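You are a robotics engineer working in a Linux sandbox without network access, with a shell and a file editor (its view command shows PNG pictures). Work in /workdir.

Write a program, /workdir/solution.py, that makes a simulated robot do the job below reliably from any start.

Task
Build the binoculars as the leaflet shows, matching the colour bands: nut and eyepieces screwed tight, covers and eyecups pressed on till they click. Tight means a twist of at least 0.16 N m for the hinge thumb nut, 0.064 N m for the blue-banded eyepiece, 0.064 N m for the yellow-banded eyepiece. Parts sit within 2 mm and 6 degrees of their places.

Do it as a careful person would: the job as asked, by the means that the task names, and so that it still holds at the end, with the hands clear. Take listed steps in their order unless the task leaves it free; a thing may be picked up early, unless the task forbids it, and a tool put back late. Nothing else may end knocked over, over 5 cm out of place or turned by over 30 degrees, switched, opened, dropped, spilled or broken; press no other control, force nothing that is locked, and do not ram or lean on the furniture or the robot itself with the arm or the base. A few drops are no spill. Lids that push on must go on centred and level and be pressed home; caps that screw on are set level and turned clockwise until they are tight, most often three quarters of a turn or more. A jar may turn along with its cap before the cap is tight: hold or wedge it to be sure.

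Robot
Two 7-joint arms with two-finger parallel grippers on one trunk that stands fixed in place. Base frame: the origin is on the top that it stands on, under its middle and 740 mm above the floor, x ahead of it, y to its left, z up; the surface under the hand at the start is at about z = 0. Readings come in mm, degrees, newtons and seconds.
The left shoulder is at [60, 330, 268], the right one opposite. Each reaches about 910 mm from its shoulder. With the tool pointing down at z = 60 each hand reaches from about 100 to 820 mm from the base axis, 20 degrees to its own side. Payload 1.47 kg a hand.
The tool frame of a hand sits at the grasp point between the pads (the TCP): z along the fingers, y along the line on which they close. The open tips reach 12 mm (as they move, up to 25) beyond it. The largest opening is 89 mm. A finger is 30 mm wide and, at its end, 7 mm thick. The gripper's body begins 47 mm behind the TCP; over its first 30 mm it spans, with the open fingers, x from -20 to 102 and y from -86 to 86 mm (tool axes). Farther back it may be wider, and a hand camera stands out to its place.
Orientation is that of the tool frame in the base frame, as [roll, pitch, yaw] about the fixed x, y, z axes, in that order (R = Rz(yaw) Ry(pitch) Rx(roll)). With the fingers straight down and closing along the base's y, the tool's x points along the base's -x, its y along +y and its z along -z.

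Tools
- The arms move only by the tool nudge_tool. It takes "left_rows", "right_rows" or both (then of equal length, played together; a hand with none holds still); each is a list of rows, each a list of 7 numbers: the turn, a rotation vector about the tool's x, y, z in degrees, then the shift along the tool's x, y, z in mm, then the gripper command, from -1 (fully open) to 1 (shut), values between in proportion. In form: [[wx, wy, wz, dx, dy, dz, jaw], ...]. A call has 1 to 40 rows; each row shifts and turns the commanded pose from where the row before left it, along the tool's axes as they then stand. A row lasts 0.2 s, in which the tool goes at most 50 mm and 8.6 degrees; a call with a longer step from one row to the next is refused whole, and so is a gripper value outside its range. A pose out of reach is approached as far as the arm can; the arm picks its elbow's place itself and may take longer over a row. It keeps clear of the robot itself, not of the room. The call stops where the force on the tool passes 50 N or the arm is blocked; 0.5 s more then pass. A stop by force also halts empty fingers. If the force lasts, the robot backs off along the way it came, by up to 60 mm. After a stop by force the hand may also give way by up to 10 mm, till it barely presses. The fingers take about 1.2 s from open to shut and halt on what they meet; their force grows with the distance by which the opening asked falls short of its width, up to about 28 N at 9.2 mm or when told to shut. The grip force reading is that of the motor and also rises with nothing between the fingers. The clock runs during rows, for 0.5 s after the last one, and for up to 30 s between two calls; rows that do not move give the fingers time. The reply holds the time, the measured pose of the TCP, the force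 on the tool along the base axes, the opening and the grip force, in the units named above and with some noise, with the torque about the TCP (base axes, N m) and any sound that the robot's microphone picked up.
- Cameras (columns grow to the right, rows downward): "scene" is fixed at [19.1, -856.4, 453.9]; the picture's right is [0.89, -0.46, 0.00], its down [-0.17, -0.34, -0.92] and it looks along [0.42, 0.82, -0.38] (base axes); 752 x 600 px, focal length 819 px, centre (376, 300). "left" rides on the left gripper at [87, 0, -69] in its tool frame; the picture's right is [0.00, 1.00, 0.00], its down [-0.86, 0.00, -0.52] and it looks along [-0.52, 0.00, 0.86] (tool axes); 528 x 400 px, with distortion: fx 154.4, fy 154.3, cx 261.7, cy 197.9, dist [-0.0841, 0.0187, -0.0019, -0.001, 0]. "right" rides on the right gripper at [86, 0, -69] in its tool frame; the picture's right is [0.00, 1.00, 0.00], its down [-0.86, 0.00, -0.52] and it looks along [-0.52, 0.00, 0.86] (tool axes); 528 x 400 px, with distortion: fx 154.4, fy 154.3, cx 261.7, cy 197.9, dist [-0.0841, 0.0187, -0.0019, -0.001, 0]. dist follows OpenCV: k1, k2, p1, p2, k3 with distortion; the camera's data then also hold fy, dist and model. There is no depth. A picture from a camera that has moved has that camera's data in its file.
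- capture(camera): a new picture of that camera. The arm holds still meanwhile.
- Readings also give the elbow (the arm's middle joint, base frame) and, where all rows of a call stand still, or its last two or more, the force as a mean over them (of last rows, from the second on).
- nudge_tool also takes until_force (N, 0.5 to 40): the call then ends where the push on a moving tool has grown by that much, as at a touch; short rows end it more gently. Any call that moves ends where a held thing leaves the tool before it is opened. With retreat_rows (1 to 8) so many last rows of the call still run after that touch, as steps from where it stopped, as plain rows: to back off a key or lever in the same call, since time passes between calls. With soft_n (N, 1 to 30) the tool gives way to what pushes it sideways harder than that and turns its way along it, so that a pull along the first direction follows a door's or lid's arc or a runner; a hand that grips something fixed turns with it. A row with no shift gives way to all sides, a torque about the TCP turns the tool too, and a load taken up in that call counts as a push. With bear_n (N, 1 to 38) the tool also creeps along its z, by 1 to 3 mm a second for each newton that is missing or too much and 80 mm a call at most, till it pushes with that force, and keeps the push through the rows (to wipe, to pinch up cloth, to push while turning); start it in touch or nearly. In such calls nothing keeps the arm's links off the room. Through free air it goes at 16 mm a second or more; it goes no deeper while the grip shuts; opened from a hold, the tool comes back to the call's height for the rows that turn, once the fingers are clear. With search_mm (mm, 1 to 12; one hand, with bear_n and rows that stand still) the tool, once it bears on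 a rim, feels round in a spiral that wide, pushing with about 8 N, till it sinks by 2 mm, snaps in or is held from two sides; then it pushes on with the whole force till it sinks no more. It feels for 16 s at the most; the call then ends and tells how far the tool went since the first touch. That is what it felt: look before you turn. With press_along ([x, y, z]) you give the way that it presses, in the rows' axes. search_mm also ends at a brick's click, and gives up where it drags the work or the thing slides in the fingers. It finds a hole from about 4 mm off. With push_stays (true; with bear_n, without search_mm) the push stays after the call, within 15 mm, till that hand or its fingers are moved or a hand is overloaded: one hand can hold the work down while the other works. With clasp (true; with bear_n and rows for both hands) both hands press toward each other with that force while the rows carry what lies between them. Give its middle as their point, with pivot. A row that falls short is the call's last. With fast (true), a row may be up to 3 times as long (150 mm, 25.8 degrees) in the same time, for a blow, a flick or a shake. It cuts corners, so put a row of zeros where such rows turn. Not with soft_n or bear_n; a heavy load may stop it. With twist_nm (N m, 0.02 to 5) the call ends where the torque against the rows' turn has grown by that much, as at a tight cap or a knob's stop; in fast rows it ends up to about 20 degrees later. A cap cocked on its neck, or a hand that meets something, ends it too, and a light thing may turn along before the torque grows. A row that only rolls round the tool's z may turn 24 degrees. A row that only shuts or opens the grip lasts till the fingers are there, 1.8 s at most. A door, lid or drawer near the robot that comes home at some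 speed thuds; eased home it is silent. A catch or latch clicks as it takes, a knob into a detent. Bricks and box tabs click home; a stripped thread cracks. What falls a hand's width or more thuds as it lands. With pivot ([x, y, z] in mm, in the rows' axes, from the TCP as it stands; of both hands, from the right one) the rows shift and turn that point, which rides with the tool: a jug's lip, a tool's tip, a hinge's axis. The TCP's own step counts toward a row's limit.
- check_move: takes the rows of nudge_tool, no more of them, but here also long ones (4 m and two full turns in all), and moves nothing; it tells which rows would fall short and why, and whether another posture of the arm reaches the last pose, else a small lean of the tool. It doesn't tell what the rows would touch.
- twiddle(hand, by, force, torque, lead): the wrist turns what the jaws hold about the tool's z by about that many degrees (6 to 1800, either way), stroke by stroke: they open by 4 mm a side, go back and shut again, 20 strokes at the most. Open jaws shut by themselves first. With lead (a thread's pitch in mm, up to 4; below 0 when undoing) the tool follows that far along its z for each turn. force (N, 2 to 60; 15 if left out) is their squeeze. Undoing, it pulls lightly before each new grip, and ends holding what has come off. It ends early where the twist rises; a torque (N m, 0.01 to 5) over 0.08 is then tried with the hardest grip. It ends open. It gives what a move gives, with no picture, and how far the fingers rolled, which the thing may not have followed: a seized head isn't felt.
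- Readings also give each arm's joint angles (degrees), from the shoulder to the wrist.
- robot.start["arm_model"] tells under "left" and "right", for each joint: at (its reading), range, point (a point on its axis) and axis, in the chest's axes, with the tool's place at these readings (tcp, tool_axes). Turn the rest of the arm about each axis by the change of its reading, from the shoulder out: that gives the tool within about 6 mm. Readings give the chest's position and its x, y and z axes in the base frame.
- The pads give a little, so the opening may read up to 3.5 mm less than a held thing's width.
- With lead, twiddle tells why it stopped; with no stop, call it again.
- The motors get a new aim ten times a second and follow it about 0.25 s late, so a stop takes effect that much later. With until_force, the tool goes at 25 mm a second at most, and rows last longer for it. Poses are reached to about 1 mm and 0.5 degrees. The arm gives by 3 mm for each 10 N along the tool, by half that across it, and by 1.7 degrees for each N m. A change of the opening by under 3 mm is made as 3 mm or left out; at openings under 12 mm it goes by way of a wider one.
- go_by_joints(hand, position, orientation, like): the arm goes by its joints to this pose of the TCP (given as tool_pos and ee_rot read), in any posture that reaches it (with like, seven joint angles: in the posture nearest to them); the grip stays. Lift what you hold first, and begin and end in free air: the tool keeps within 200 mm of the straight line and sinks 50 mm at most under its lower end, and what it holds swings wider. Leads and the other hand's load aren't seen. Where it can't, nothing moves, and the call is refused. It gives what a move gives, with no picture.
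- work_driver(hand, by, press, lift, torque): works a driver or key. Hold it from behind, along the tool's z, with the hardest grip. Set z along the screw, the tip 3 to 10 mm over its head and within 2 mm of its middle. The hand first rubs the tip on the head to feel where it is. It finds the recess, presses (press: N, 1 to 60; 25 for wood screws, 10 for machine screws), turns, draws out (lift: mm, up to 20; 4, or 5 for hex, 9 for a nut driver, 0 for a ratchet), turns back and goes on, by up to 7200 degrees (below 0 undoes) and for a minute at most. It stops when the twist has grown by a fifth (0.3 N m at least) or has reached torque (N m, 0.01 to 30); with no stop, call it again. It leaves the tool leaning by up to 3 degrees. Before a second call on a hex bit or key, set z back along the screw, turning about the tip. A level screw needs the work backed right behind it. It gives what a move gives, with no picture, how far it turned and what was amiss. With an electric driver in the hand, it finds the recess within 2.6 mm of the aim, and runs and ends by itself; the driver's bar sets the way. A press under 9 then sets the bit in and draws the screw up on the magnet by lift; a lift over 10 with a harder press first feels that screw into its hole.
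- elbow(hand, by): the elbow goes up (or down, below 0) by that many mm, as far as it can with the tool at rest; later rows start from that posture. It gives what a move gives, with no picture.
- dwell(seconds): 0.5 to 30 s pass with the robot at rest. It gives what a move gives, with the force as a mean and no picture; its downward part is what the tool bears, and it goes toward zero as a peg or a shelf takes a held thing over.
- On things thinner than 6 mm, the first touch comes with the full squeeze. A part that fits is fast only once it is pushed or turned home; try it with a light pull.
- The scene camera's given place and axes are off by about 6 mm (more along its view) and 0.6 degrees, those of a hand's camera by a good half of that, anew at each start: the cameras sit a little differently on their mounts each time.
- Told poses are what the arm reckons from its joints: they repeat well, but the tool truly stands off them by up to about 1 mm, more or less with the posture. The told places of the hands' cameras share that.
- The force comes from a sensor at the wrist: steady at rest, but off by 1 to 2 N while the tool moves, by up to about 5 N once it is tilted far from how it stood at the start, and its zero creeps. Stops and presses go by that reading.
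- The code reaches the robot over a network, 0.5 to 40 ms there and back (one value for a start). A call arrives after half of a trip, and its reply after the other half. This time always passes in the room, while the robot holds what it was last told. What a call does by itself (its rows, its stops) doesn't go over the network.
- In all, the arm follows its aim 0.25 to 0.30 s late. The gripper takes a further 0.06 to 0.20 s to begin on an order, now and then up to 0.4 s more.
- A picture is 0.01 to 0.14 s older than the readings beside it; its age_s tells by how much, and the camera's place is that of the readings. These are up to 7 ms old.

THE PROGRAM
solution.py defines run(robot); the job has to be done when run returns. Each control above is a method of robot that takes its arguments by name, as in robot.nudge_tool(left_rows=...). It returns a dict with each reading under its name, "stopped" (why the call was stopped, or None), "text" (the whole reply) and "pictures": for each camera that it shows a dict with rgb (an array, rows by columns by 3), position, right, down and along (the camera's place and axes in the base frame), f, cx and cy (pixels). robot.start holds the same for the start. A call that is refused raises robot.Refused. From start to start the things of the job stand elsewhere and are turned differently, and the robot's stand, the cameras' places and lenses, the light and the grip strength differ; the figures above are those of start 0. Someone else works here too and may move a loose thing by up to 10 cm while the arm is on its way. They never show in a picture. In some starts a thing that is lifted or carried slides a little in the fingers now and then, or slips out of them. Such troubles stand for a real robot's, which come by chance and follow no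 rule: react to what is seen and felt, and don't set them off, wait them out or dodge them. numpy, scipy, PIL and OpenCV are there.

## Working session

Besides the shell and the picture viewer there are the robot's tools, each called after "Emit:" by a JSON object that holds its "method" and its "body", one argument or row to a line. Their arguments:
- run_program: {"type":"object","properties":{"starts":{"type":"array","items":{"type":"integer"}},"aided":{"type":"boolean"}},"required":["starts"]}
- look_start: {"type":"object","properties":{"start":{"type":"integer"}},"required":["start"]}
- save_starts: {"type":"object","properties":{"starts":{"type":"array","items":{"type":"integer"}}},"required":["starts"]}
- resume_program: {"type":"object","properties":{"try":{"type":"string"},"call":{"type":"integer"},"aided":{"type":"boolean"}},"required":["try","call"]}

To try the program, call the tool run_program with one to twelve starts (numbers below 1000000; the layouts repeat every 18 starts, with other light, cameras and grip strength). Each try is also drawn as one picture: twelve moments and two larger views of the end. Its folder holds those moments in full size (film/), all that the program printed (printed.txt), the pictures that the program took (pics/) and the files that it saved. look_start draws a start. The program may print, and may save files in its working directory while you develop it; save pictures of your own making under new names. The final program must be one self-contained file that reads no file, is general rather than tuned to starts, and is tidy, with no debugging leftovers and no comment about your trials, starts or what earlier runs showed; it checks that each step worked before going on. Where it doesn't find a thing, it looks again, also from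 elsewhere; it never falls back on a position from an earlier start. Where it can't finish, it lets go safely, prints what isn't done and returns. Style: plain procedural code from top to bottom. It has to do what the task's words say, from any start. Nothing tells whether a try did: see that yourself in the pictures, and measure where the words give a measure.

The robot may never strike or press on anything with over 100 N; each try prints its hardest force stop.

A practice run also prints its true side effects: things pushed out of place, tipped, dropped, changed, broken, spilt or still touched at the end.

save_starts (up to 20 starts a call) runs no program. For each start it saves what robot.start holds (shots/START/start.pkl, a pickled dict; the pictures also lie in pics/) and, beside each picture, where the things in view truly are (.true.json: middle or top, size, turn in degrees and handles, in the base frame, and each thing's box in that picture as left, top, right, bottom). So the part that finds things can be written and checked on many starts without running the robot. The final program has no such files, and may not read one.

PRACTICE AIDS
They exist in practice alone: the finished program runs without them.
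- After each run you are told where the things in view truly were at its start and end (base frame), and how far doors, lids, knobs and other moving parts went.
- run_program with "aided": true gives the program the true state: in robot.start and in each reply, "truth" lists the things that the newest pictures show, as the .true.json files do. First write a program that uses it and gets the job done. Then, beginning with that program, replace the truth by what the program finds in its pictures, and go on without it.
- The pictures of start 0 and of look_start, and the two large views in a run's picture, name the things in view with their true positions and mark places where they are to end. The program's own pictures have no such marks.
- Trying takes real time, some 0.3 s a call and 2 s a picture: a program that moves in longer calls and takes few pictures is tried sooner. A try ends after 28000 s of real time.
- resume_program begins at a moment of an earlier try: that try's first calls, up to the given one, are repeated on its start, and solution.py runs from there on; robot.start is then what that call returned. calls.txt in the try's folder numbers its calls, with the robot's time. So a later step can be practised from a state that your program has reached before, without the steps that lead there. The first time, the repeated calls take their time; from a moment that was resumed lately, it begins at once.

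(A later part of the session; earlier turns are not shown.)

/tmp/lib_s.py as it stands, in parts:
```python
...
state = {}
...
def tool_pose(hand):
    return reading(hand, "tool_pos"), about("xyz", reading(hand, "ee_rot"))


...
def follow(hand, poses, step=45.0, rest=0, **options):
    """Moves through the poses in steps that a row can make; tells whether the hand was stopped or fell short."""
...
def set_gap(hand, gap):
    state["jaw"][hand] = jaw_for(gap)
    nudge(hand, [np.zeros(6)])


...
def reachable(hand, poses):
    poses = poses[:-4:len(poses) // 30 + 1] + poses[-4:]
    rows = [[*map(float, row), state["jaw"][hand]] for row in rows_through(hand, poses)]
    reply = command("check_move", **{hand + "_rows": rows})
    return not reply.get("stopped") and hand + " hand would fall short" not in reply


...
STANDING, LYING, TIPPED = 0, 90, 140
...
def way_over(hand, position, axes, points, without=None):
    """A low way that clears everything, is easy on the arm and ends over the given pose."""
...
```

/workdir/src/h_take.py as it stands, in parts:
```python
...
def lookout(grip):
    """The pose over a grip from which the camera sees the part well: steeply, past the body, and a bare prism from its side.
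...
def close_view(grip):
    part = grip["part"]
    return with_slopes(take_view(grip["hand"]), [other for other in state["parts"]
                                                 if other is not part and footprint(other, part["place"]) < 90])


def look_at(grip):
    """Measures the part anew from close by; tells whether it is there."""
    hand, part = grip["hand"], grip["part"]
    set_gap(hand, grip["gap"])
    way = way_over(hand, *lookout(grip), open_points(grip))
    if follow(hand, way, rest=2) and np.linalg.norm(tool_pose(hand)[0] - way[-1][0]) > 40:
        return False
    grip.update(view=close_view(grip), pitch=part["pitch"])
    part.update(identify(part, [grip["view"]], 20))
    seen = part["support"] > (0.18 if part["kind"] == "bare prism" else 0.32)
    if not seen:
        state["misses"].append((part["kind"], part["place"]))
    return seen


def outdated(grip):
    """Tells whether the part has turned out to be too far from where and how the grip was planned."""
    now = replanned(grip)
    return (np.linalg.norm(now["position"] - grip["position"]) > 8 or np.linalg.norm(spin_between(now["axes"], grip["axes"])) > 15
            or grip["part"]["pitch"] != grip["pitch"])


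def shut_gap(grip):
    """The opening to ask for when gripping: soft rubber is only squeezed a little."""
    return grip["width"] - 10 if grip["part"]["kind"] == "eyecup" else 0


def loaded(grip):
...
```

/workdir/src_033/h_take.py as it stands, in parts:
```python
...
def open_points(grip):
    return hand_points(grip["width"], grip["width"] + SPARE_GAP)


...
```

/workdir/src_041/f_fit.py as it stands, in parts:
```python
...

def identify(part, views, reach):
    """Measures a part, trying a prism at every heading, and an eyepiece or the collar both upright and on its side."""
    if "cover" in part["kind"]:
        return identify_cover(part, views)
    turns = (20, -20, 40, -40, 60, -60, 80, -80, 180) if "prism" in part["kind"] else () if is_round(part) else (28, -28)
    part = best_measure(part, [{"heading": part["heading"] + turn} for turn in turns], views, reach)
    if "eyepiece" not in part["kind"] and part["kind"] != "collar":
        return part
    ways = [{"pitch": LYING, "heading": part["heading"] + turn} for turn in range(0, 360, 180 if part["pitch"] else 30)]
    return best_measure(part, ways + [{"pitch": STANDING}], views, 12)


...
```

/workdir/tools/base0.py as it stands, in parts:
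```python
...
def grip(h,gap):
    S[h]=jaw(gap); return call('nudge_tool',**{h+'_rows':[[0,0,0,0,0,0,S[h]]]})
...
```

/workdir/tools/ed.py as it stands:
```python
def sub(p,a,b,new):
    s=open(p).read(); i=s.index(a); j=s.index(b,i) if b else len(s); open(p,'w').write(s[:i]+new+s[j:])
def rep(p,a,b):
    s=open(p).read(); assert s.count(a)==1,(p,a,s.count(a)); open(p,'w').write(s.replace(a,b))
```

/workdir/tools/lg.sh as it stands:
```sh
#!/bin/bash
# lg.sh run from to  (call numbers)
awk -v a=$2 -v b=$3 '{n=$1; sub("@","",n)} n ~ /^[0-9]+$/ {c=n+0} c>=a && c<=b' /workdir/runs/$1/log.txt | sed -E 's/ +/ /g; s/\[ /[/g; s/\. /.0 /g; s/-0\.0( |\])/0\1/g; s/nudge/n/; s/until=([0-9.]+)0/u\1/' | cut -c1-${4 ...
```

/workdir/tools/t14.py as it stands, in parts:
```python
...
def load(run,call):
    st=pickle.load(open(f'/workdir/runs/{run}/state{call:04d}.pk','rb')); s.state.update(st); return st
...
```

```bash
cd /workdir/tools; python3 - <<'EOF'
import numpy as np
R=np.load('/workdir/v/bareR.npy')[:,:5]
k=np.argmax(R[...,2]+0.015*(np.arange(5)==0),1); B=R[np.arange(len(R)),k]
bad=(B[:,0]>5.5)|(B[:,1]>12); print(bad.sum(), np.sort(B[bad,2]).round(2)); print(np.sort(B[~bad,2])[:30].round(2))
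EOF
```

```text
9 [0.21 0.21 0.21 0.21 0.22 0.22 0.22 0.23 0.25]
[0.   0.   0.19 0.19 0.22 0.22 0.23 0.24 0.24 0.25 0.25 0.25 0.25 0.26
 0.26 0.26 0.26 0.26 0.26 0.27 0.27 0.27 0.27 0.27 0.28 0.28 0.28 0.28
 0.28 0.28]
```

```bash
cd /workdir; cat > /tmp/p2.py <<'EOF'
import sys; sys.path.insert(0,'/workdir/tools')
from ed import *
f='/workdir/src/f_fit.py'; h='/workdir/src/h_take.py'
rep(f,'def identify(part, views, reach):','def identify(part, views, reach, spread=180):')
rep(f,'for turn in turns], views, reach)','for turn in turns if abs(turn) <= spread], views, reach)')
sub(h,'def look_at(grip):','def outdated','''def look_at(grip):
    """Measures the part anew from close by; tells whether it is there.

    A standing bare prism shows well only from its side, so after a poor view of it the hand looks crosswise too.
    """
    hand, part, findings = grip["hand"], grip["part"], []
    clear_glass = part["kind"] == "bare prism" and part["pitch"] == STANDING
    set_gap(hand, grip["gap"])
    for turn in (0, 90)[:1 + clear_glass]:
        guess = dict(part, heading=part["heading"] + turn)
        way = way_over(hand, *lookout(dict(grip, part=guess)), open_points(grip))
        if turn and (findings[0][0]["support"] > 0.27 or not reachable(hand, way)):
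            break
        if follow(hand, way, rest=2) and np.linalg.norm(tool_pose(hand)[0] - way[-1][0]) > 40:
            return False
        view = close_view(grip)
        findings.append((identify(guess, [view], 20, 40 if clear_glass else 180), view))
    found, view = max(findings, key=lambda finding: finding[0]["support"])
    grip.update(view=view, pitch=part["pitch"])
    part.update(found)
    seen = part["support"] > (0.18 if part["kind"] == "bare prism" else 0.32)
    if not seen:
        state["misses"].append((part["kind"], part["place"]))
    return seen


''')
EOF
python3 /tmp/p2.py; ./mk.sh; ls tools; sed -n 1,40p tools/final.py
```

```text
1729 solution.py
base0.py
cal1.py
cal2.py
cal3.py
cam.py
cm1.py
cm2.py
cm3.py
cm4.py
crop.py
db.py
det1.py
det2.py
det3.py
det4.py
det5.py
dev.py
drops.py
ed.py
final.py
fit1.py
fuse1.py
geo1.py
geo2.py
hand1.py
ik.py
inh.py
kin.py
layouts.py
lg.sh
ls.sh
map1.py
map2.py
mont.py
offs.py
pairs.py
plan1.py
plan2.py
plan3.py
pops.py
seats.py
slides.py
st.sh
sv.py
t1.py
t10.py
t11.py
t12.py
t13.py
t14.py
t15.py
t16.py
t17.py
t18.py
t19.py
t2.py
t20.py
t21.py
t22.py
t23.py
t24.py
t3.py
t4.py
t5.py
t6.py
t9.py
tries.py
tum.py
vw.py
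x_sab.py
x_tumble.py
xp.py
import sys,glob,re,pickle,numpy as np
sys.path.insert(0,'/workdir/tools')
from db import BODY,AB
SEAT={'collar':(0,0,79),'red ring':(0,0,91),'nut':(0,0,103),'mounted prism':(-1.2,35.8,73),'bare prism':(9,45.8,93),'blue cover':(0,46,94),'yellow cover':(0,46,94),'blue eyepiece':(-11,36,127.5),'yellow eyepiece':(-11,36,127.5),'dioptre ring':(-11,36,134),'eyecup':(-11,36,149)}
for d in sorted(sum([glob.glob(f'/workdir/runs/{a}_*') for a in sys.argv[1:]],[])):
    b=BODY[int(d.split('start')[1])%18]; S={}
    for f in sorted(glob.glob(d+'/view*.pkl'))[25:]:
        v=pickle.load(open(f,'rb'))
        for t in v['truth'] or []:
            k=AB.get(t['name']); c=np.array(t['centre'])-[*b,0]
            if k and abs(c[0])<25 and abs(c[1])<60 and 60<c[2]<SEAT[k][2]+12 and not (v['tag'] in('feel_in','let_go') and v['grip']['part']['kind']==k):
                S[k,np.sign(c[1]) if SEAT[k][1] else 0]=(np.r_[c[0],abs(c[1]),c[2]]-SEAT[k],t['tilt'],t['yaw'],f[-8:-4])
    print(d[-12:],len(S),[(k[0],*np.round(e,1).tolist(),t,y,f) for k,(e,t,y,f) in S.items() if abs(e[2])>.7 or t>1 or np.hypot(*e[:2])>1.7 or 'prism' in k[0] and abs((y+45)%90-45)>2])
```

Emit:
{"method": "run_program", "body": {
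  "starts": [378,379,380,381,382,383,385,386,387,392,393,395],
  "aided": true
}}

```text
start 378: the program ran to its end; ended at 1319 s after 753 calls; force stops 0; side effects: none; picture: runs/042_start378/film.png
truly, at the start (base frame, mm): hinge collar middle [411.0, 176.0, 7.0], turned 132.0 degrees; red hinge ring middle [388.0, -234.0, 5.0], turned -170.0 degrees; mounted prism middle [215.0, 195.0, 10.0], turned -47.0 degrees; bare prism middle [334.0, 180.0, 10.0], turned -53.0 degrees; dioptre ring middle [255.0, 339.0, 5.0], turned 156.0 degrees; mounted prism middle [393.0, -154.0, 10.0], turned 120.0 degrees; bare prism middle [404.0, -423.0, 10.0], turned -170.0 degrees; dioptre ring middle [410.0, -327.0, 5.0], turned -97.0 degrees; hinge thumb nut middle [112.0, -84.0, 7.0], turned -93.0 degrees; blue-banded prism cover middle [407.0, 16.0, 29.0], turned -116.0 degrees; blue-banded eyepiece middle [334.0, -171.0, 12.0], turned 135.0 degrees; rubber eyecup middle [108.0, 204.0, 9.0], turned -23.0 degrees; yellow-banded prism cover middle [276.0, -363.0, 29.0], turned 39.0 degrees; yellow-banded eyepiece middle [182.0, -222.0, 12.0], turned -157.0 degrees; rubber eyecup middle [429.0, -89.0, 9.0], turned 156.0 degrees; binocular body middle [316.0, -50.0, 57.0], turned -90.0 degrees
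truly, at the end (base frame, mm): red hinge ring middle [316.0, -50.0, 91.0], turned 97.0 degrees; dioptre ring middle [305.0, -86.0, 134.0], turned 36.0 degrees; dioptre ring middle [305.0, -14.0, 134.0], turned -68.0 degrees; hinge thumb nut middle [316.0, -50.0, 103.0], turned -50.0 degrees; blue-banded prism cover middle [316.0, -4.0, 94.0], turned -90.0 degrees; blue-banded eyepiece middle [305.0, -14.0, 127.0], turned 85.0 degrees; rubber eyecup middle [305.0, -86.0, 149.0], turned -99.0 degrees; yellow-banded prism cover middle [316.0, -96.0, 94.0], turned -90.0 degrees; yellow-banded eyepiece middle [305.0, -86.0, 128.0], turned -100.0 degrees; rubber eyecup middle [305.0, -14.0, 149.0], turned -161.0 degrees; ribbed grip ring middle [355.0, -990.0, 13.0], turned -90.0 degrees
The binoculars are built.

start 379: the program ran to its end; ended at 1496 s after 850 calls; force stops 0; side effects: none; picture: runs/042_start379/film.png
truly, at the start (base frame, mm): hinge collar middle [411.0, 106.0, 7.0], turned -173.0 degrees; red hinge ring middle [243.0, -137.0, 5.0], turned -106.0 degrees; mounted prism middle [230.0, 337.0, 10.0], turned 45.0 degrees; bare prism middle [339.0, 224.0, 10.0], turned 158.0 degrees; dioptre ring middle [451.0, 231.0, 5.0], turned 139.0 degrees; mounted prism middle [169.0, 34.0, 10.0], turned -142.0 degrees; bare prism middle [488.0, -193.0, 10.0], turned -122.0 degrees; dioptre ring middle [182.0, -310.0, 5.0], turned 130.0 degrees; hinge thumb nut middle [297.0, -174.0, 7.0], turned 153.0 degrees; blue-banded prism cover middle [449.0, 393.0, 29.0], turned 72.0 degrees; blue-banded eyepiece middle [232.0, 123.0, 12.0], turned 79.0 degrees; rubber eyecup middle [405.0, -119.0, 9.0], turned -32.0 degrees; yellow-banded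 prism cover middle [365.0, -356.0, 29.0], turned 43.0 degrees; yellow-banded eyepiece middle [174.0, -132.0, 12.0], turned -62.0 degrees; rubber eyecup middle [397.0, -37.0, 9.0], turned 160.0 degrees; binocular body middle [316.0, 0.0, 57.0], turned -90.0 degrees
truly, at the end (base frame, mm): dioptre ring middle [305.0, 36.0, 134.0], turned -161.0 degrees; dioptre ring middle [305.0, -36.0, 134.0], turned 40.0 degrees; blue-banded prism cover middle [316.0, 46.0, 94.0], turned -90.0 degrees; blue-banded eyepiece middle [305.0, 36.0, 127.0], turned 82.0 degrees; rubber eyecup middle [305.0, 36.0, 149.0], turned 44.0 degrees; yellow-banded prism cover middle [316.0, -46.0, 94.0], turned -90.0 degrees; yellow-banded eyepiece middle [305.0, -36.0, 128.0], turned -36.0 degrees; rubber eyecup middle [305.0, -36.0, 149.0], turned 76.0 degrees; ribbed grip ring middle [355.0, -940.0, 13.0], turned -90.0 degrees
The binoculars are built.

start 380: the program ran to its end; ended at 1881 s after 1030 calls; force stops 0; side effects: none; picture: runs/042_start380/film.png
truly, at the start (base frame, mm): hinge collar middle [498.0, 239.0, 7.0], turned 168.0 degrees; red hinge ring middle [434.0, -379.0, 5.0], turned -117.0 degrees; mounted prism middle [332.0, 194.0, 10.0], turned 56.0 degrees; bare prism middle [237.0, -65.0, 10.0], turned -145.0 degrees; dioptre ring middle [305.0, 93.0, 5.0], turned 4.0 degrees; mounted prism middle [217.0, -2.0, 10.0], turned -24.0 degrees; bare prism middle [453.0, -58.0, 10.0], turned -60.0 degrees; dioptre ring middle [308.0, -206.0, 5.0], turned 115.0 degrees; hinge thumb nut middle [374.0, -193.0, 7.0], turned -8.0 degrees; blue-banded prism cover middle [405.0, 63.0, 29.0], turned -146.0 degrees; blue-banded eyepiece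 middle [352.0, 285.0, 12.0], turned 83.0 degrees; rubber eyecup middle [199.0, 180.0, 9.0], turned -148.0 degrees; yellow-banded prism cover middle [223.0, -202.0, 29.0], turned -123.0 degrees; yellow-banded eyepiece middle [415.0, -149.0, 12.0], turned -6.0 degrees; rubber eyecup middle [265.0, -417.0, 9.0], turned -82.0 degrees; binocular body middle [316.0, -50.0, 57.0], turned -90.0 degrees
truly, at the end (base frame, mm): red hinge ring middle [315.0, -50.0, 91.0], turned 74.0 degrees; dioptre ring middle [305.0, -86.0, 134.0], turned 50.0 degrees; dioptre ring middle [305.0, -14.0, 134.0], turned -110.0 degrees; hinge thumb nut middle [315.0, -50.0, 103.0], turned 119.0 degrees; blue-banded prism cover middle [315.0, -4.0, 94.0], turned -90.0 degrees; blue-banded eyepiece middle [304.0, -14.0, 128.0], turned 157.0 degrees; rubber eyecup middle [304.0, -14.0, 149.0], turned -74.0 degrees; yellow-banded prism cover middle [316.0, -96.0, 94.0], turned -90.0 degrees; yellow-banded eyepiece middle [305.0, -86.0, 128.0], turned 163.0 degrees; rubber eyecup middle [305.0, -86.0, 149.0], turned 164.0 degrees; ribbed grip ring middle [355.0, -990.0, 13.0], turned -90.0 degrees
The binoculars are built.

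start 381: the program ran to its end; ended at 1654 s after 907 calls; force stops 0; side effects: none; picture: runs/042_start381/film.png
truly, at the start (base frame, mm): hinge collar middle [278.0, 322.0, 7.0], turned -72.0 degrees; red hinge ring middle [255.0, -103.0, 5.0], turned -45.0 degrees; mounted prism middle [306.0, 200.0, 10.0], turned 52.0 degrees; bare prism middle [243.0, -25.0, 10.0], turned -73.0 degrees; dioptre ring middle [417.0, 47.0, 5.0], turned 89.0 degrees; mounted prism middle [411.0, -133.0, 10.0], turned -16.0 degrees; bare prism middle [369.0, 175.0, 10.0], turned -106.0 degrees; dioptre ring middle [312.0, -75.0, 5.0], turned 164.0 degrees; hinge thumb nut middle [444.0, 195.0, 7.0], turned -5.0 degrees; blue-banded prism cover middle [440.0, 297.0, 29.0], turned 29.0 degrees; blue-banded eyepiece middle [174.0, 345.0, 12.0], turned -127.0 degrees; rubber eyecup middle [332.0, 294.0, 9.0], turned 22.0 degrees; yellow-banded prism cover middle [317.0, -307.0, 29.0], turned -47.0 degrees; yellow-banded eyepiece middle [176.0, 20.0, 12.0], turned -174.0 degrees; rubber eyecup middle [420.0, -239.0, 9.0], turned -68.0 degrees; binocular body middle [316.0, 50.0, 57.0], turned -90.0 degrees
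truly, at the end (base frame, mm): dioptre ring middle [305.0, 14.0, 134.0], turned -8.0 degrees; yellow-banded prism cover middle [316.0, 4.0, 94.0], turned -90.0 degrees; ribbed grip ring middle [355.0, -890.0, 13.0], turned -90.0 degrees
The binoculars are built.

start 382: the program ran to its end; ended at 1553 s after 848 calls; force stops 0; side effects: none; picture: runs/042_start382/film.png
truly, at the start (base frame, mm): hinge collar middle [217.0, -200.0, 7.0], turned 4.0 degrees; red hinge ring middle [405.0, -108.0, 5.0], turned -47.0 degrees; mounted prism middle [463.0, -37.0, 10.0], turned 5.0 degrees; bare prism middle [234.0, 309.0, 10.0], turned 17.0 degrees; dioptre ring middle [161.0, 273.0, 5.0], turned -77.0 degrees; mounted prism middle [149.0, -93.0, 10.0], turned -170.0 degrees; bare prism middle [503.0, -353.0, 10.0], turned 169.0 degrees; dioptre ring middle [238.0, -11.0, 5.0], turned 16.0 degrees; hinge thumb nut middle [234.0, -271.0, 7.0], turned -14.0 degrees; blue-banded prism cover middle [125.0, 93.0, 29.0], turned -156.0 degrees; blue-banded eyepiece middle [386.0, -187.0, 12.0], turned 15.0 degrees; rubber eyecup middle [224.0, 97.0, 9.0], turned 158.0 degrees; yellow-banded prism cover middle [412.0, -277.0, 29.0], turned 27.0 degrees; yellow-banded eyepiece middle [359.0, 121.0, 12.0], turned 90.0 degrees; rubber eyecup middle [327.0, -230.0, 9.0], turned -19.0 degrees; binocular body middle [316.0, -50.0, 57.0], turned -90.0 degrees
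truly, at the end (base frame, mm): red hinge ring middle [317.0, -51.0, 91.0], turned -126.0 degrees; dioptre ring middle [306.0, -15.0, 134.0], turned -17.0 degrees; dioptre ring middle [306.0, -86.0, 134.0], turned -133.0 degrees; hinge thumb nut middle [316.0, -51.0, 103.0], turned -77.0 degrees; blue-banded prism cover middle [316.0, -5.0, 94.0], turned -90.0 degrees; blue-banded eyepiece middle [305.0, -15.0, 128.0], turned -58.0 degrees; rubber eyecup middle [305.0, -15.0, 149.0], turned -158.0 degrees; yellow-banded prism cover middle [316.0, -97.0, 94.0], turned -90.0 degrees; yellow-banded eyepiece middle [305.0, -87.0, 128.0], turned -61.0 degrees; rubber eyecup middle [305.0, -87.0, 149.0], turned -105.0 degrees; ribbed grip ring middle [355.0, -990.0, 13.0], turned -90.0 degrees
The binoculars are built.

start 383: the program ran to its end; ended at 1571 s after 866 calls; force stops 0; side effects: none; picture: runs/042_start383/film.png
truly, at the start (base frame, mm): hinge collar middle [463.0, -106.0, 7.0], turned 105.0 degrees; red hinge ring middle [375.0, -472.0, 5.0], turned -104.0 degrees; mounted prism middle [523.0, 179.0, 10.0], turned -175.0 degrees; bare prism middle [461.0, -31.0, 10.0], turned 21.0 degrees; dioptre ring middle [408.0, 86.0, 5.0], turned -161.0 degrees; mounted prism middle [280.0, -288.0, 10.0], turned -170.0 degrees; bare prism middle [218.0, -143.0, 10.0], turned -13.0 degrees; dioptre ring middle [320.0, -418.0, 5.0], turned -72.0 degrees; hinge thumb nut middle [478.0, -191.0, 7.0], turned 28.0 degrees; blue-banded prism cover middle [299.0, 189.0, 29.0], turned -14.0 degrees; blue-banded eyepiece middle [407.0, -160.0, 12.0], turned -32.0 degrees; rubber eyecup middle [225.0, 23.0, 9.0], turned -92.0 degrees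; yellow-banded prism cover middle [231.0, -428.0, 29.0], turned -141.0 degrees; yellow-banded eyepiece middle [454.0, 23.0, 12.0], turned 100.0 degrees; rubber eyecup middle [387.0, -363.0, 9.0], turned 30.0 degrees; binocular body middle [316.0, -100.0, 57.0], turned -90.0 degrees
truly, at the end (base frame, mm): red hinge ring middle [316.0, -99.0, 91.0], turned 43.0 degrees; dioptre ring middle [306.0, -63.0, 134.0], turned 64.0 degrees; dioptre ring middle [305.0, -136.0, 134.0], turned 153.0 degrees; hinge thumb nut middle [316.0, -100.0, 103.0], turned -71.0 degrees; blue-banded prism cover middle [316.0, -54.0, 94.0], turned -90.0 degrees; blue-banded eyepiece middle [305.0, -63.0, 128.0], turned 101.0 degrees; rubber eyecup middle [305.0, -63.0, 149.0], turned -89.0 degrees; yellow-banded prism cover middle [316.0, -146.0, 94.0], turned -90.0 degrees; yellow-banded eyepiece middle [305.0, -135.0, 128.0], turned 104.0 degrees; rubber eyecup middle [305.0, -135.0, 149.0], turned 30.0 degrees; ribbed grip ring middle [355.0, -1040.0, 13.0], turned -90.0 degrees
The binoculars are built.

start 385: the program ran to its end; ended at 1716 s after 915 calls; force stops 0; side effects: none; picture: runs/042_start385/film.png
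truly, at the start (base frame, mm): hinge collar middle [505.0, 273.0, 7.0], turned 122.0 degrees; red hinge ring middle [270.0, -156.0, 5.0], turned -97.0 degrees; mounted prism middle [283.0, 15.0, 10.0], turned 0.0 degrees; bare prism middle [96.0, 28.0, 10.0], turned 149.0 degrees; dioptre ring middle [282.0, 244.0, 5.0], turned 157.0 degrees; mounted prism middle [394.0, -344.0, 10.0], turned -177.0 degrees; bare prism middle [33.0, -168.0, 10.0], turned -109.0 degrees; dioptre ring middle [345.0, -151.0, 5.0], turned 83.0 degrees; hinge thumb nut middle [321.0, 139.0, 7.0], turned -63.0 degrees; blue-banded prism cover middle [202.0, 356.0, 29.0], turned -108.0 degrees; blue-banded eyepiece middle [163.0, 233.0, 12.0], turned 54.0 degrees; rubber eyecup middle [133.0, 159.0, 9.0], turned 153.0 degrees; yellow-banded prism cover middle [339.0, -243.0, 29.0], turned 108.0 degrees; yellow-banded eyepiece middle [119.0, -188.0, 12.0], turned -93.0 degrees; rubber eyecup middle [284.0, -339.0, 9.0], turned 41.0 degrees; binocular leaflet middle [520.0, -67.0, 133.0], turned -96.0 degrees
truly, at the end (base frame, mm): red hinge ring middle [216.0, 0.0, 91.0], turned 3.0 degrees; dioptre ring middle [205.0, -36.0, 134.0], turned -159.0 degrees; dioptre ring middle [205.0, 37.0, 134.0], turned 53.0 degrees; hinge thumb nut middle [216.0, 0.0, 103.0], turned 14.0 degrees; blue-banded prism cover middle [216.0, 46.0, 94.0], turned -90.0 degrees; blue-banded eyepiece middle [205.0, 36.0, 128.0], turned -109.0 degrees; rubber eyecup middle [205.0, -36.0, 149.0], turned -162.0 degrees; yellow-banded prism cover middle [216.0, -46.0, 94.0], turned -90.0 degrees; yellow-banded eyepiece middle [205.0, -36.0, 128.0], turned -15.0 degrees; rubber eyecup middle [205.0, 36.0,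 149.0], turned -47.0 degrees; ribbed grip ring middle [255.0, -940.0, 13.0], turned -90.0 degrees; sealed lens paper pack middle [560.0, -820.0, 23.0], turned -85.0 degrees
The binoculars are built.

start 386: the program ran to its end; ended at 2393 s after 1349 calls; force stops 0; side effects: none; picture: runs/042_start386/film.png
truly, at the start (base frame, mm): hinge collar middle [241.0, 367.0, 7.0], turned 144.0 degrees; red hinge ring middle [228.0, -17.0, 5.0], turned -30.0 degrees; mounted prism middle [113.0, 17.0, 10.0], turned 27.0 degrees; bare prism middle [121.0, 166.0, 10.0], turned -69.0 degrees; dioptre ring middle [311.0, 278.0, 5.0], turned -80.0 degrees; mounted prism middle [304.0, 106.0, 10.0], turned 13.0 degrees; bare prism middle [351.0, 197.0, 10.0], turned -46.0 degrees; dioptre ring middle [335.0, -171.0, 5.0], turned -19.0 degrees; hinge thumb nut middle [282.0, -240.0, 7.0], turned -151.0 degrees; blue-banded prism cover middle [206.0, 471.0, 29.0], turned 151.0 degrees; blue-banded eyepiece middle [284.0, 12.0, 12.0], turned -74.0 degrees; rubber eyecup middle [120.0, 81.0, 9.0], turned -80.0 degrees; yellow-banded prism cover middle [138.0, -167.0, 29.0], turned -15.0 degrees; yellow-banded eyepiece middle [292.0, -82.0, 12.0], turned 119.0 degrees; rubber eyecup middle [258.0, -178.0, 9.0], turned -108.0 degrees; binocular leaflet middle [506.0, 33.0, 133.0], turned -93.0 degrees
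truly, at the end (base frame, mm): red hinge ring middle [216.0, 100.0, 91.0], turned 29.0 degrees; dioptre ring middle [205.0, 64.0, 134.0], turned 10.0 degrees; dioptre ring middle [205.0, 135.0, 134.0], turned -79.0 degrees; hinge thumb nut middle [216.0, 99.0, 103.0], turned -139.0 degrees; blue-banded prism cover middle [216.0, 145.0, 94.0], turned -90.0 degrees; blue-banded eyepiece middle [205.0, 135.0, 128.0], turned 66.0 degrees; rubber eyecup middle [205.0, 63.0, 149.0], turned 145.0 degrees; yellow-banded prism cover middle [216.0, 53.0, 94.0], turned -90.0 degrees; yellow-banded eyepiece middle [205.0, 63.0, 128.0], turned -178.0 degrees; rubber eyecup middle [205.0, 135.0, 149.0], turned 147.0 degrees; ribbed grip ring middle [255.0, -840.0, 13.0], turned -90.0 degrees; sealed lens paper pack middle [560.0, -720.0, 23.0], turned -85.0 degrees
The binoculars are built.

start 387: the program ran to its end; ended at 1482 s after 825 calls; force stops 0; side effects: none; picture: runs/042_start387/film.png
truly, at the start (base frame, mm): hinge collar middle [397.0, -233.0, 7.0], turned 164.0 degrees; red hinge ring middle [195.0, -330.0, 5.0], turned -76.0 degrees; mounted prism middle [311.0, 97.0, 10.0], turned -167.0 degrees; bare prism middle [226.0, 92.0, 10.0], turned 89.0 degrees; dioptre ring middle [409.0, 165.0, 5.0], turned -35.0 degrees; mounted prism middle [179.0, -100.0, 10.0], turned -138.0 degrees; bare prism middle [110.0, -47.0, 10.0], turned -157.0 degrees; dioptre ring middle [490.0, -46.0, 5.0], turned -75.0 degrees; hinge thumb nut middle [251.0, -139.0, 7.0], turned 136.0 degrees; blue-banded prism cover middle [188.0, 274.0, 29.0], turned -149.0 degrees; blue-banded eyepiece middle [134.0, 131.0, 12.0], turned 170.0 degrees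; rubber eyecup middle [473.0, 53.0, 9.0], turned 100.0 degrees; yellow-banded prism cover middle [482.0, -293.0, 29.0], turned 124.0 degrees; yellow-banded eyepiece middle [206.0, -234.0, 12.0], turned 31.0 degrees; rubber eyecup middle [407.0, -98.0, 9.0], turned -70.0 degrees; binocular body middle [316.0, -50.0, 57.0], turned -90.0 degrees
truly, at the end (base frame, mm): red hinge ring middle [316.0, -51.0, 91.0], turned 134.0 degrees; dioptre ring middle [305.0, -14.0, 134.0], turned 40.0 degrees; dioptre ring middle [305.0, -86.0, 134.0], turned -165.0 degrees; hinge thumb nut middle [316.0, -50.0, 103.0], turned 45.0 degrees; blue-banded prism cover middle [316.0, -4.0, 94.0], turned -90.0 degrees; blue-banded eyepiece middle [305.0, -14.0, 128.0], turned 157.0 degrees; rubber eyecup middle [305.0, -14.0, 149.0], turned 163.0 degrees; yellow-banded prism cover middle [316.0, -96.0, 94.0], turned -90.0 degrees; yellow-banded eyepiece middle [305.0, -86.0, 127.0], turned 142.0 degrees; rubber eyecup middle [305.0, -86.0, 149.0], turned 66.0 degrees; ribbed grip ring middle [355.0, -990.0, 13.0], turned -90.0 degrees
The binoculars are built.

start 392: the program ran to its end; ended at 1537 s after 844 calls; force stops 0; side effects: none; picture: runs/042_start392/film.png
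truly, at the start (base frame, mm): hinge collar middle [391.0, 148.0, 7.0], turned -24.0 degrees; red hinge ring middle [403.0, -181.0, 5.0], turned 150.0 degrees; mounted prism middle [301.0, 224.0, 10.0], turned -94.0 degrees; bare prism middle [344.0, 329.0, 10.0], turned 34.0 degrees; dioptre ring middle [196.0, 56.0, 5.0], turned 152.0 degrees; mounted prism middle [391.0, 39.0, 10.0], turned 173.0 degrees; bare prism middle [374.0, 98.0, 10.0], turned -82.0 degrees; dioptre ring middle [534.0, -214.0, 5.0], turned 179.0 degrees; hinge thumb nut middle [467.0, -96.0, 7.0], turned 168.0 degrees; blue-banded prism cover middle [256.0, 411.0, 29.0], turned -49.0 degrees; blue-banded eyepiece middle [460.0, 235.0, 12.0], turned 75.0 degrees; rubber eyecup middle [149.0, 168.0, 9.0], turned -43.0 degrees; yellow-banded prism cover middle [206.0, -36.0, 29.0], turned -51.0 degrees; yellow-banded eyepiece middle [385.0, -67.0, 12.0], turned 147.0 degrees; rubber eyecup middle [455.0, 125.0, 9.0], turned 51.0 degrees; binocular body middle [316.0, 50.0, 57.0], turned -90.0 degrees
truly, at the end (base frame, mm): dioptre ring middle [305.0, 86.0, 134.0], turned 167.0 degrees; dioptre ring middle [305.0, 14.0, 134.0], turned 179.0 degrees; blue-banded prism cover middle [316.0, 96.0, 94.0], turned -90.0 degrees; blue-banded eyepiece middle [305.0, 86.0, 128.0], turned 168.0 degrees; rubber eyecup middle [305.0, 14.0, 149.0], turned -131.0 degrees; yellow-banded prism cover middle [316.0, 4.0, 94.0], turned -90.0 degrees; yellow-banded eyepiece middle [305.0, 14.0, 128.0], turned 165.0 degrees; rubber eyecup middle [305.0, 86.0, 149.0], turned -83.0 degrees; ribbed grip ring middle [355.0, -890.0, 13.0], turned -90.0 degrees
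The binoculars are built.

start 393: the program ran to its end; ended at 2263 s after 2106 calls; force stops 0; side effects: none; picture: runs/042_start393/film.png
truly, at the start (base frame, mm): hinge collar middle [240.0, 219.0, 7.0], turned -105.0 degrees; red hinge ring middle [120.0, 154.0, 5.0], turned 21.0 degrees; mounted prism middle [190.0, 62.0, 10.0], turned -37.0 degrees; bare prism middle [339.0, 93.0, 10.0], turned 34.0 degrees; dioptre ring middle [115.0, 254.0, 5.0], turned -51.0 degrees; mounted prism middle [103.0, -7.0, 10.0], turned -49.0 degrees; bare prism middle [298.0, -111.0, 10.0], turned 10.0 degrees; dioptre ring middle [380.0, -179.0, 5.0], turned 86.0 degrees; hinge thumb nut middle [163.0, -70.0, 7.0], turned 126.0 degrees; blue-banded prism cover middle [334.0, 382.0, 29.0], turned -68.0 degrees; blue-banded eyepiece middle [179.0, -14.0, 12.0], turned -36.0 degrees; rubber eyecup middle [343.0, 186.0, 9.0], turned 142.0 degrees; yellow-banded prism cover middle [376.0, -26.0, 29.0], turned 37.0 degrees; yellow-banded eyepiece middle [309.0, -175.0, 12.0], turned -31.0 degrees; rubber eyecup middle [410.0, 86.0, 9.0], turned -149.0 degrees; binocular leaflet middle [577.0, 111.0, 133.0], turned -84.0 degrees
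truly, at the end (base frame, mm): red hinge ring middle [266.0, 51.0, 91.0], turned 95.0 degrees; dioptre ring middle [138.0, 293.0, 5.0], turned -42.0 degrees; dioptre ring middle [255.0, 87.0, 134.0], turned -109.0 degrees; hinge thumb nut middle [266.0, 50.0, 103.0], turned 155.0 degrees; blue-banded prism cover middle [266.0, 96.0, 94.0], turned -90.0 degrees; blue-banded eyepiece middle [255.0, 87.0, 128.0], turned -77.0 degrees; rubber eyecup middle [343.0, 186.0, 9.0], turned 142.0 degrees; yellow-banded prism cover middle [265.0, 4.0, 94.0], turned -90.0 degrees; yellow-banded eyepiece middle [254.0, 15.0, 128.0], turned 12.0 degrees; rubber eyecup middle [410.0, 86.0, 9.0], turned -149.0 degrees; ribbed grip ring middle [305.0, -890.0, 13.0], turned -90.0 degrees; sealed lens paper pack middle [610.0, -770.0, 23.0], turned -85.0 degrees
Not done: dioptre ring not fitted, eyecup not fitted, eyecup not fitted

start 395: the program ran to its end; ended at 1552 s after 833 calls; force stops 0; side effects: none; picture: runs/042_start395/film.png
truly, at the start (base frame, mm): hinge collar middle [260.0, -54.0, 7.0], turned -160.0 degrees; red hinge ring middle [349.0, 187.0, 5.0], turned 149.0 degrees; mounted prism middle [173.0, -13.0, 10.0], turned -12.0 degrees; bare prism middle [412.0, 164.0, 10.0], turned 62.0 degrees; dioptre ring middle [425.0, -50.0, 5.0], turned 116.0 degrees; mounted prism middle [279.0, -117.0, 10.0], turned 161.0 degrees; bare prism middle [446.0, -195.0, 10.0], turned 106.0 degrees; dioptre ring middle [464.0, -312.0, 5.0], turned 124.0 degrees; hinge thumb nut middle [472.0, 22.0, 7.0], turned -45.0 degrees; blue-banded prism cover middle [553.0, 347.0, 29.0], turned -129.0 degrees; blue-banded eyepiece middle [248.0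, 210.0, 12.0], turned 147.0 degrees; rubber eyecup middle [403.0, 397.0, 9.0], turned -133.0 degrees; yellow-banded prism cover middle [315.0, -331.0, 29.0], turned -90.0 degrees; yellow-banded eyepiece middle [200.0, 65.0, 12.0], turned -41.0 degrees; rubber eyecup middle [414.0, 91.0, 9.0], turned -52.0 degrees; binocular leaflet middle [637.0, -12.0, 133.0], turned -94.0 degrees
truly, at the end (base frame, mm): dioptre ring middle [305.0, 14.0, 134.0], turned -4.0 degrees; dioptre ring middle [304.0, 86.0, 134.0], turned -161.0 degrees; blue-banded prism cover middle [316.0, 96.0, 94.0], turned -90.0 degrees; blue-banded eyepiece middle [305.0, 86.0, 128.0], turned 157.0 degrees; rubber eyecup middle [305.0, 86.0, 149.0], turned -57.0 degrees; yellow-banded prism cover middle [316.0, 4.0, 94.0], turned -90.0 degrees; yellow-banded eyepiece middle [305.0, 14.0, 128.0], turned -92.0 degrees; rubber eyecup middle [305.0, 14.0, 149.0], turned 176.0 degrees; ribbed grip ring middle [355.0, -890.0, 13.0], turned -90.0 degrees
The binoculars are built.
```

```bash
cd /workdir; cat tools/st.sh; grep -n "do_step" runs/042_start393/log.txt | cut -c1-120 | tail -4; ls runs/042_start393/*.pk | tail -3
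```

```text
#!/bin/bash
# st.sh run from to : traced steps only, short
/workdir/tools/lg.sh $1 ${2:-0} ${3:-99999} 260 | grep -E '^@|left the tool|thud|crack|Traceback|Error' | grep -vE 'look_at.*True|fit_held.*True' | sed -E 's/ cpu[0-9]+//; s/\.0\b//g; s/ c[0-9.]+( held\[[^]]*\])?>/>/; s/(feel_in|screw_tight|fit_held|grip_again|comes_off|put_down|take|look_at) <[^>]*>.*->/\1 ->/; s/choose_grip.*-> /choose /; s/ F \[.*STOP/ STOP/' | cut -c1-${4:-120}
646:@550 1035s do_step blue eyepiece [-11.  36. 123.] 129 -> True cpu2
773:@671 1283s do_step yellow eyepiece [-11. -36. 123.] 129 -> True cpu11
810:@701 1332s do_step dioptre ring [-11.  36. 129.] 146 -> True cpu1
2237:@2102 2251s do_step dioptre ring [-11. -36. 129.] 146 -> False cpu96
runs/042_start393/state0671.pk
runs/042_start393/state0701.pk
runs/042_start393/state2102.pk
```

```bash
cd /workdir; python3 tools/final.py 042
```

```text
042_start378 14 []
042_start379 14 []
042_start380 14 []
042_start381 14 []
042_start382 14 []
042_start383 14 []
042_start385 14 []
042_start386 14 []
042_start387 14 []
042_start392 14 []
042_start393 12 []
042_start395 14 []
```

```bash
cd /workdir; sed -n 811,2237p runs/042_start393/log.txt | grep -v SHORT | cut -c1-230 | head -60
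```

```text
@710 1332s choose_grip dioptre ring [-11. -36. 129.] [0] -> <right shove dioptre ring [114.5 254.3] 0 spec[270 -30  28   2  45] c5.4> cpu3
      711 1337s r nudge1 [254.1  85.5 208.5] [89.7 -0.  -0.1] F [-0.5  0.2 -1. ] M [-0.02, -0.09, 0.03] gap 0.0 
      712 1344s r nudge32 [112.8 209.5  91.6] [-45.1 -30.4  27.9] F [-0.8  0.5 -0.9] M [0.08, -0.11, -0.06] gap 0.0 q [ 44  26  50 139  41 -25  92] 
     truth look_at dioptre ring [115.0, 254.0, 5.0] -51.0 0 in tool [18.  12.9 94.8]
@713 1344s look_at <right shove dioptre ring [114.7 253.7] 0 spec[270 -30  28   2  45] c5.4> -> True cpu0
     looked <dioptre ring [114.7 253.7] 0 fit0.86 sup0.65>
      714 1345s r nudge3 [ 93.4 218.3  92. ] [-45.1 -30.4  27.9] F [-0.8  0.3 -1.1] M [0.12, -0.1, -0.07] gap 0.0 
      715 1350s r nudge16 until=4.00 [ 94.6 218.3  31.5] [-45.1 -30.4  27.9] F [-0.7  0.4 -1. ] M [0.1, -0.09, -0.06] gap 0.0 
      716 1352s r nudge30 until=5.00 [110.  234.9  31.5] [-45.2 -30.4  27.9] F [-0.7  0.4 -0.9] M [0.09, -0.1, -0.07] gap 0.0 STOP stopped in row 8 (right hand): the force on the tool changed by as muc
      717 1353s r nudge24 until=5.00 [115.  240.   31.8] [-45.1 -29.9  28. ] F [-0.7  0.4 -1.1] M [0.11, -0.11, -0.06] gap 0.0 STOP stopped in row 4 (right hand): the force on the tool changed by as muc
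      718 1354s r nudge23 until=5.00 [118.5 243.2  32. ] [-45.1 -29.9  28. ] F [-0.7  0.5 -1.1] M [0.1, -0.09, -0.06] gap 0.0 STOP stopped in row 3 (right hand): the force on the tool changed by as muc
      719 1356s r nudge21 until=5.00 [123.7 249.2  31.6] [-45.1 -29.9  28. ] F [-0.8  0.4 -1.1] M [0.1, -0.11, -0.08] gap 0.0 STOP stopped in row 4 (right hand): the force on the tool changed by as muc
      720 1357s r nudge19 until=5.00 [126.5 251.6  31.4] [-45.1 -29.9  28. ] F [-0.7  0.4 -1.1] M [0.11, -0.09, -0.06] gap 0.0 STOP stopped in row 3 (right hand): the force on the tool changed by as muc
      721 1359s r nudge4 [124.6 248.4  65.2] [-45.2 -30.3  27.9] F [-0.2  0.4 -1. ] M [0.09, -0.03, -0.03] gap 0.0 
@721 1359s shove <right shove dioptre ring [145.2 284.2] 0 spec[270 -30  28   2  45] c5.4> -> True cpu0
      723 1371s r nudge40 [ 375.2 -692.9  255.7] [-58.8  -2.4   2.2] F [-0.3  0.1 -1. ] M [0.01, -0.06, 0.02] gap 0.0 q [-114    6   66  109   -3   71   12] 
      724 1372s r nudge4 [ 297.2 -738.4  327.8] [-60.2  -0.   -0.3] F [-0.4  0.  -1.1] M [0.02, -0.08, 0.01] gap 0.0 
      725 1374s r go_by0 [ 295.2 -736.7  330. ] [-60.2   0.4  -0.1] F [-0.4  0.  -1.1] M [0.01, -0.08, 0.02] gap 0.0 q [-64  -2   4 103   0  79   0] 
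@738 1374s choose_grip dioptre ring [-11. -36. 129.] [0] -> <right move dioptre ring [145.2 284.2] 0 spec[180.   60.    0.    1.5  -7. ] c4.8> cpu4
      739 1379s r nudge1 [ 295.1 -736.7  330.2] [-60.1   0.2  -0.1] F [-0.4  0.4 -1.1] M [-0.04, -0.08, 0.03] gap 46.1 
      740 1387s r nudge40 [333.6 220.3 261.9] [156.9  54.1  -0.3] F [-0.6 -0.1 -1. ] M [0.11, 0.05, -0.02] gap 46.1 q [  28   44   29   66   32   90 -109] 
@740 1387s look_at <right move dioptre ring [145.2 284.2] 0 spec[180.   60.    0.    1.5  -7. ] c4.8> -> False cpu0
     looked <dioptre ring [145.2 284.2] 0 fit0.86 sup0.65>
      741 1389s r nudge1 [333.2 220.1 261.8] [157.   54.2  -0.3] F [-0.9 -0.2 -1.1] M [0.11, 0.06, -0.04] gap 88.8 
      742 1392s r nudge15 [ 242.1 -151.3  224.2] [165.2   0.3  -0.1] F [-0.5  0.3 -1. ] M [-0.04, -0.09, 0.03] gap 88.8 q [  21  -48   19  154   15   73 -136] 
      744 1396s r nudge14 [ 269.9 -493.   224.8] [119.8   0.3   0.3] F [-0.3  0.3 -1. ] M [-0.03, -0.07, 0.03] gap 88.8 q [ -19  -43  -15  152  -11   71 -147] 
      746 1399s r nudge10 [ 399.  -319.9  226. ] [135.    0.1  -0.2] F [-0.5  0.1 -1. ] M [-0.01, -0.09, 0.03] gap 88.8 q [   1  -25    1  142    1   64 -134] 
      748 1403s r nudge19 [ 302.8 -394.   226. ] [10.1 -0.   0.4] F [-0.4  0.3 -0.9] M [-0.02, -0.08, 0.03] gap 88.8 q [-32 -47  14 154  11  73 -36] 
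      750 1407s r nudge13 [309.7 -98.5 226.3] [-0.1 -0.  -0.3] F [-0.3  0.2 -1.2] M [-0.02, -0.07, 0.04] gap 88.8 q [-20 -44  52 139  34  74  13] 
      752 1409s r nudge7 [196.1 -78.8 226.2] [-20.1  -0.2   0.1] F [-0.3  0.3 -1.1] M [-0.02, -0.06, 0.02] gap 88.8 
      754 1412s r nudge10 [181.7  -1.9 225.8] [30.2  0.1  0.3] F [-0.3  0.3 -1. ] M [-0.03, -0.07, 0.03] gap 88.8 q [ -1 -48  56 137  40  78   4] 
      757 1418s r nudge31 [ 294.5 -737.5  329.6] [-60.1  -0.1   0.1] F [-0.4  0.3 -1.1] M [-0.03, -0.08, 0.03] gap 88.8 q [-77  -2  17 102   1  80   0] 
      758 1420s r go_by0 [ 294.5 -737.2  330.4] [-60.1  -0.    0.1] F [-0.4  0.3 -1. ] M [-0.03, -0.07, 0.03] gap 88.8 q [-105   -3   44  102    2   80   -2] 
      759 1422s l go_by0 [294.8 736.7 329.7] [60.1  0.1  0. ] F [-0.3  1.1  0.3] M [-0.14, -0.05, -0.01] gap 13.6 q [-64  -2   4 102   0  79   0] 
      760 1423s l nudge1 [294.8 736.7 329.7] [60.1  0.2  0. ] F [-0.2  1.2  0.5] M [-0.15, -0.04, -0.01] gap 88.8 
      761 1430s l nudge32 [240.8 193.9 227. ] [-165.    -0.1    0.1] F [0.  1.5 0.4] M [-0.19, -0.02, -0.01] gap 88.8 q [  20  -54   14  157   11   76 -140] 
      763 1434s l nudge15 [271.5 537.  225.8] [-120.4   -0.    -0. ] F [0.  1.5 0.2] M [-0.2, -0.02, -0.01] gap 88.8 q [ -19  -38  -22  148  -14   68 -152] 
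      765 1437s l nudge10 [398.7 362.9 226.3] [-134.8    0.1    0.3] F [0.  1.8 0. ] M [-0.25, -0.01, 0.0] gap 88.8 q [  -2  -25   -4  142   -2   64 -139] 
      767 1442s l nudge19 [302.6 437.3 226.1] [-10.2   0.2  -0.1] F [ 0.   1.6 -0.2] M [-0.21, -0.03, -0.01] gap 88.8 q [-34 -43   8 153   6  70 -40] 
      769 1445s l nudge13 [310.6 141.6 225.9] [ 0.1 -0.1 -0.2] F [-0.2  1.6  0.1] M [-0.2, -0.05, -0.01] gap 88.8 q [-17 -45  44 144  31  74   8] 
      771 1447s l nudge7 [195.9 121.5 225.9] [20.1  0.1 -0.1] F [-0.1  1.7  0.2] M [-0.21, -0.03, -0.02] gap 88.8 
      773 1450s l nudge10 [182.7  44.7 226.3] [-29.9  -0.    0.1] F [-0.1  1.5  0.1] M [-0.19, -0.02, -0.01] gap 88.8 q [  4 -53  49 143  38  80   1] 
@774 1450s take_stock [14] -> None cpu5

   <eyecup [343.7 186.5] 0 fit0.99 sup0.76> 
   <eyecup [410.3  86.2] 0 fit0.99 sup0.75> 
   <dioptre ring [130.9 281.3] 0 fit0.79 sup0.72>
      776 1464s l nudge31 [295.7 737.3 329.6] [59.6 -0.2  0. ] F [-0.1  1.7  0. ] M [-0.23, -0.03, -0.01] gap 88.8 q [-70  -2  10 102   0  80  -1] 
      777 1466s l go_by0 [294.9 737.2 330. ] [60.1  0.3 -0.1] F [-0.2  1.7 -0.2] M [-0.23, -0.05, -0.01] gap 88.8 q [-108   -3   47  103    2   79   -2] 
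      778 1467s r go_by0 [ 294.9 -736.7  329.9] [-60.1  -0.1   0.1] F [-0.4  0.5 -1.1] M [-0.04, -0.08, 0.03] gap 88.8 q [-63  -2   3 102   0  80   0] 
@781 1467s choose_grip dioptre ring [-11. -36. 129.] [1] -> <right shove dioptre ring [130.9 281.3] 0 spec[270 -30  28   2  45] c5.4> cpu3
      782 1470s r nudge1 [ 294.9 -736.7  330. ] [-60.1  -0.1   0.1] F [-0.3  0.4 -1.1] M [-0.04, -0.07, 0.03] gap 0.0 
      783 1479s r nudge40 [164.2 227.1 162.3] [-45.4 -29.   27.1] F [-0.9  1.  -1.1] M [0.03, -0.14, -0.1] gap 0.0 q [ 47  11  36 135  29  -3 103] 
      784 1480s r nudge5 [128.5 235.3  88.5] [-44.9 -30.   27.9] F [-0.7  0.6 -1.1] M [0.08, -0.1, -0.06] gap 0.0 
     truth look_at dioptre ring [131.0, 281.0, 5.0] -45.0 0 in tool [15.3 10.8 93.4]
@785 1480s look_at <right shove dioptre ring [131.2 281.1] 0 spec[270 -30  28   2  45] c5.4> -> True cpu0
     looked <dioptre ring [131.2 281.1] 0 fit0.79 sup0.68>
      786 1481s r nudge3 [114.6 243.   91.6] [-45.  -30.   27.9] F [-0.6  0.6 -1.1] M [0.1, -0.06, -0.04] gap 0.0 
      787 1485s r nudge16 until=4.00 [113.4 243.3  31.3] [-44.9 -30.   27.9] F [-0.6  0.6 -1.1] M [0.09, -0.08, -0.04] gap 0.0 
      788 1487s r nudge30 until=5.00 [125.7 257.   31.2] [-45.  -30.   27.9] F [-0.5  0.6 -1.2] M [0.09, -0.07, -0.05] gap 0.0 STOP stopped in row 7 (right hand): the force on the tool changed by as muc
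```

```bash
cd /workdir; sed -n 811,2237p runs/042_start393/log.txt | grep -E "^@|STOP|truth" | cut -c1-170 | sed -n 14,60p; grep -m3 "STOP" <(sed -n 811,2237p runs/042_start393/log.txt) | cut -c100-300; grep -E "^ *71[6-9]" runs/042_start393/calls.txt | cut -c1-100,400-700 | head -3
```

```text
     truth look_at dioptre ring [131.0, 281.0, 5.0] -45.0 0 in tool [15.3 10.8 93.4]
@785 1480s look_at <right shove dioptre ring [131.2 281.1] 0 spec[270 -30  28   2  45] c5.4> -> True cpu0
      788 1487s r nudge30 until=5.00 [125.7 257.   31.2] [-45.  -30.   27.9] F [-0.5  0.6 -1.2] M [0.09, -0.07, -0.05] gap 0.0 STOP stopped in row 7 (right hand): the for
      789 1488s r nudge25 until=5.00 [131.3 261.5  32.1] [-45.  -30.   27.9] F [-0.4  0.6 -1.2] M [0.11, -0.05, -0.02] gap 0.0 STOP stopped in row 4 (right hand): the for
      790 1490s r nudge24 until=5.00 [133.3 263.8  31.5] [-44.9 -30.   27.9] F [-0.5  0.5 -1.1] M [0.1, -0.07, -0.05] gap 0.0 STOP stopped in row 3 (right hand): the forc
@791 1490s shove <right shove dioptre ring [149.3 299.2] 0 spec[270 -30  28   2  45] c5.4> -> True cpu0
@804 1495s get_clear right -> None cpu0
@817 1496s get_clear right -> None cpu0
@830 1498s get_clear right -> None cpu0
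@843 1499s get_clear right -> None cpu0
@857 1501s get_clear right -> None cpu0
@870 1502s get_clear right -> None cpu0
@883 1504s get_clear right -> None cpu0
@896 1505s get_clear right -> None cpu0
@910 1507s get_clear right -> None cpu0
@923 1508s get_clear right -> None cpu0
@936 1510s get_clear right -> None cpu0
@949 1511s get_clear right -> None cpu0
@963 1513s get_clear right -> None cpu0
@976 1514s get_clear right -> None cpu0
@989 1516s get_clear right -> None cpu0
@1002 1517s get_clear right -> None cpu0
@1016 1518s get_clear right -> None cpu0
@1029 1520s get_clear right -> None cpu0
@1042 1521s get_clear right -> None cpu0
@1055 1523s get_clear right -> None cpu0
@1069 1524s get_clear right -> None cpu0
@1082 1526s get_clear right -> None cpu0
@1095 1527s get_clear right -> None cpu0
@1108 1529s get_clear right -> None cpu0
@1121 1530s get_clear right -> None cpu0
@1134 1532s get_clear right -> None cpu0
@1147 1533s get_clear right -> None cpu0
@1160 1534s get_clear right -> None cpu0
@1174 1536s get_clear right -> None cpu0
@1187 1538s get_clear right -> None cpu0
@1200 1539s get_clear right -> None cpu0
@1213 1540s get_clear right -> None cpu0
@1227 1542s get_clear right -> None cpu0
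@1240 1543s get_clear right -> None cpu0
@1253 1545s get_clear right -> None cpu0
@1266 1546s get_clear right -> None cpu0
@1280 1548s get_clear right -> None cpu0
@1293 1549s get_clear right -> None cpu0
@1306 1551s get_clear right -> None cpu0
@1319 1552s get_clear right -> None cpu0
@1333 1554s get_clear right -> None cpu0
0.09, -0.1, -0.07] gap 0.0 STOP stopped in row 8 (right hand): the force on the tool changed by as muc
0.11, -0.11, -0.06] gap 0.0 STOP stopped in row 4 (right hand): the force on the tool changed by as muc
0.1, -0.09, -0.06] gap 0.0 STOP stopped in row 3 (right hand): the force on the tool changed by as muc
716 1351.9 s nudge_tool
717 1353.2 s nudge_tool
718 1354.4 s nudge_tool
```

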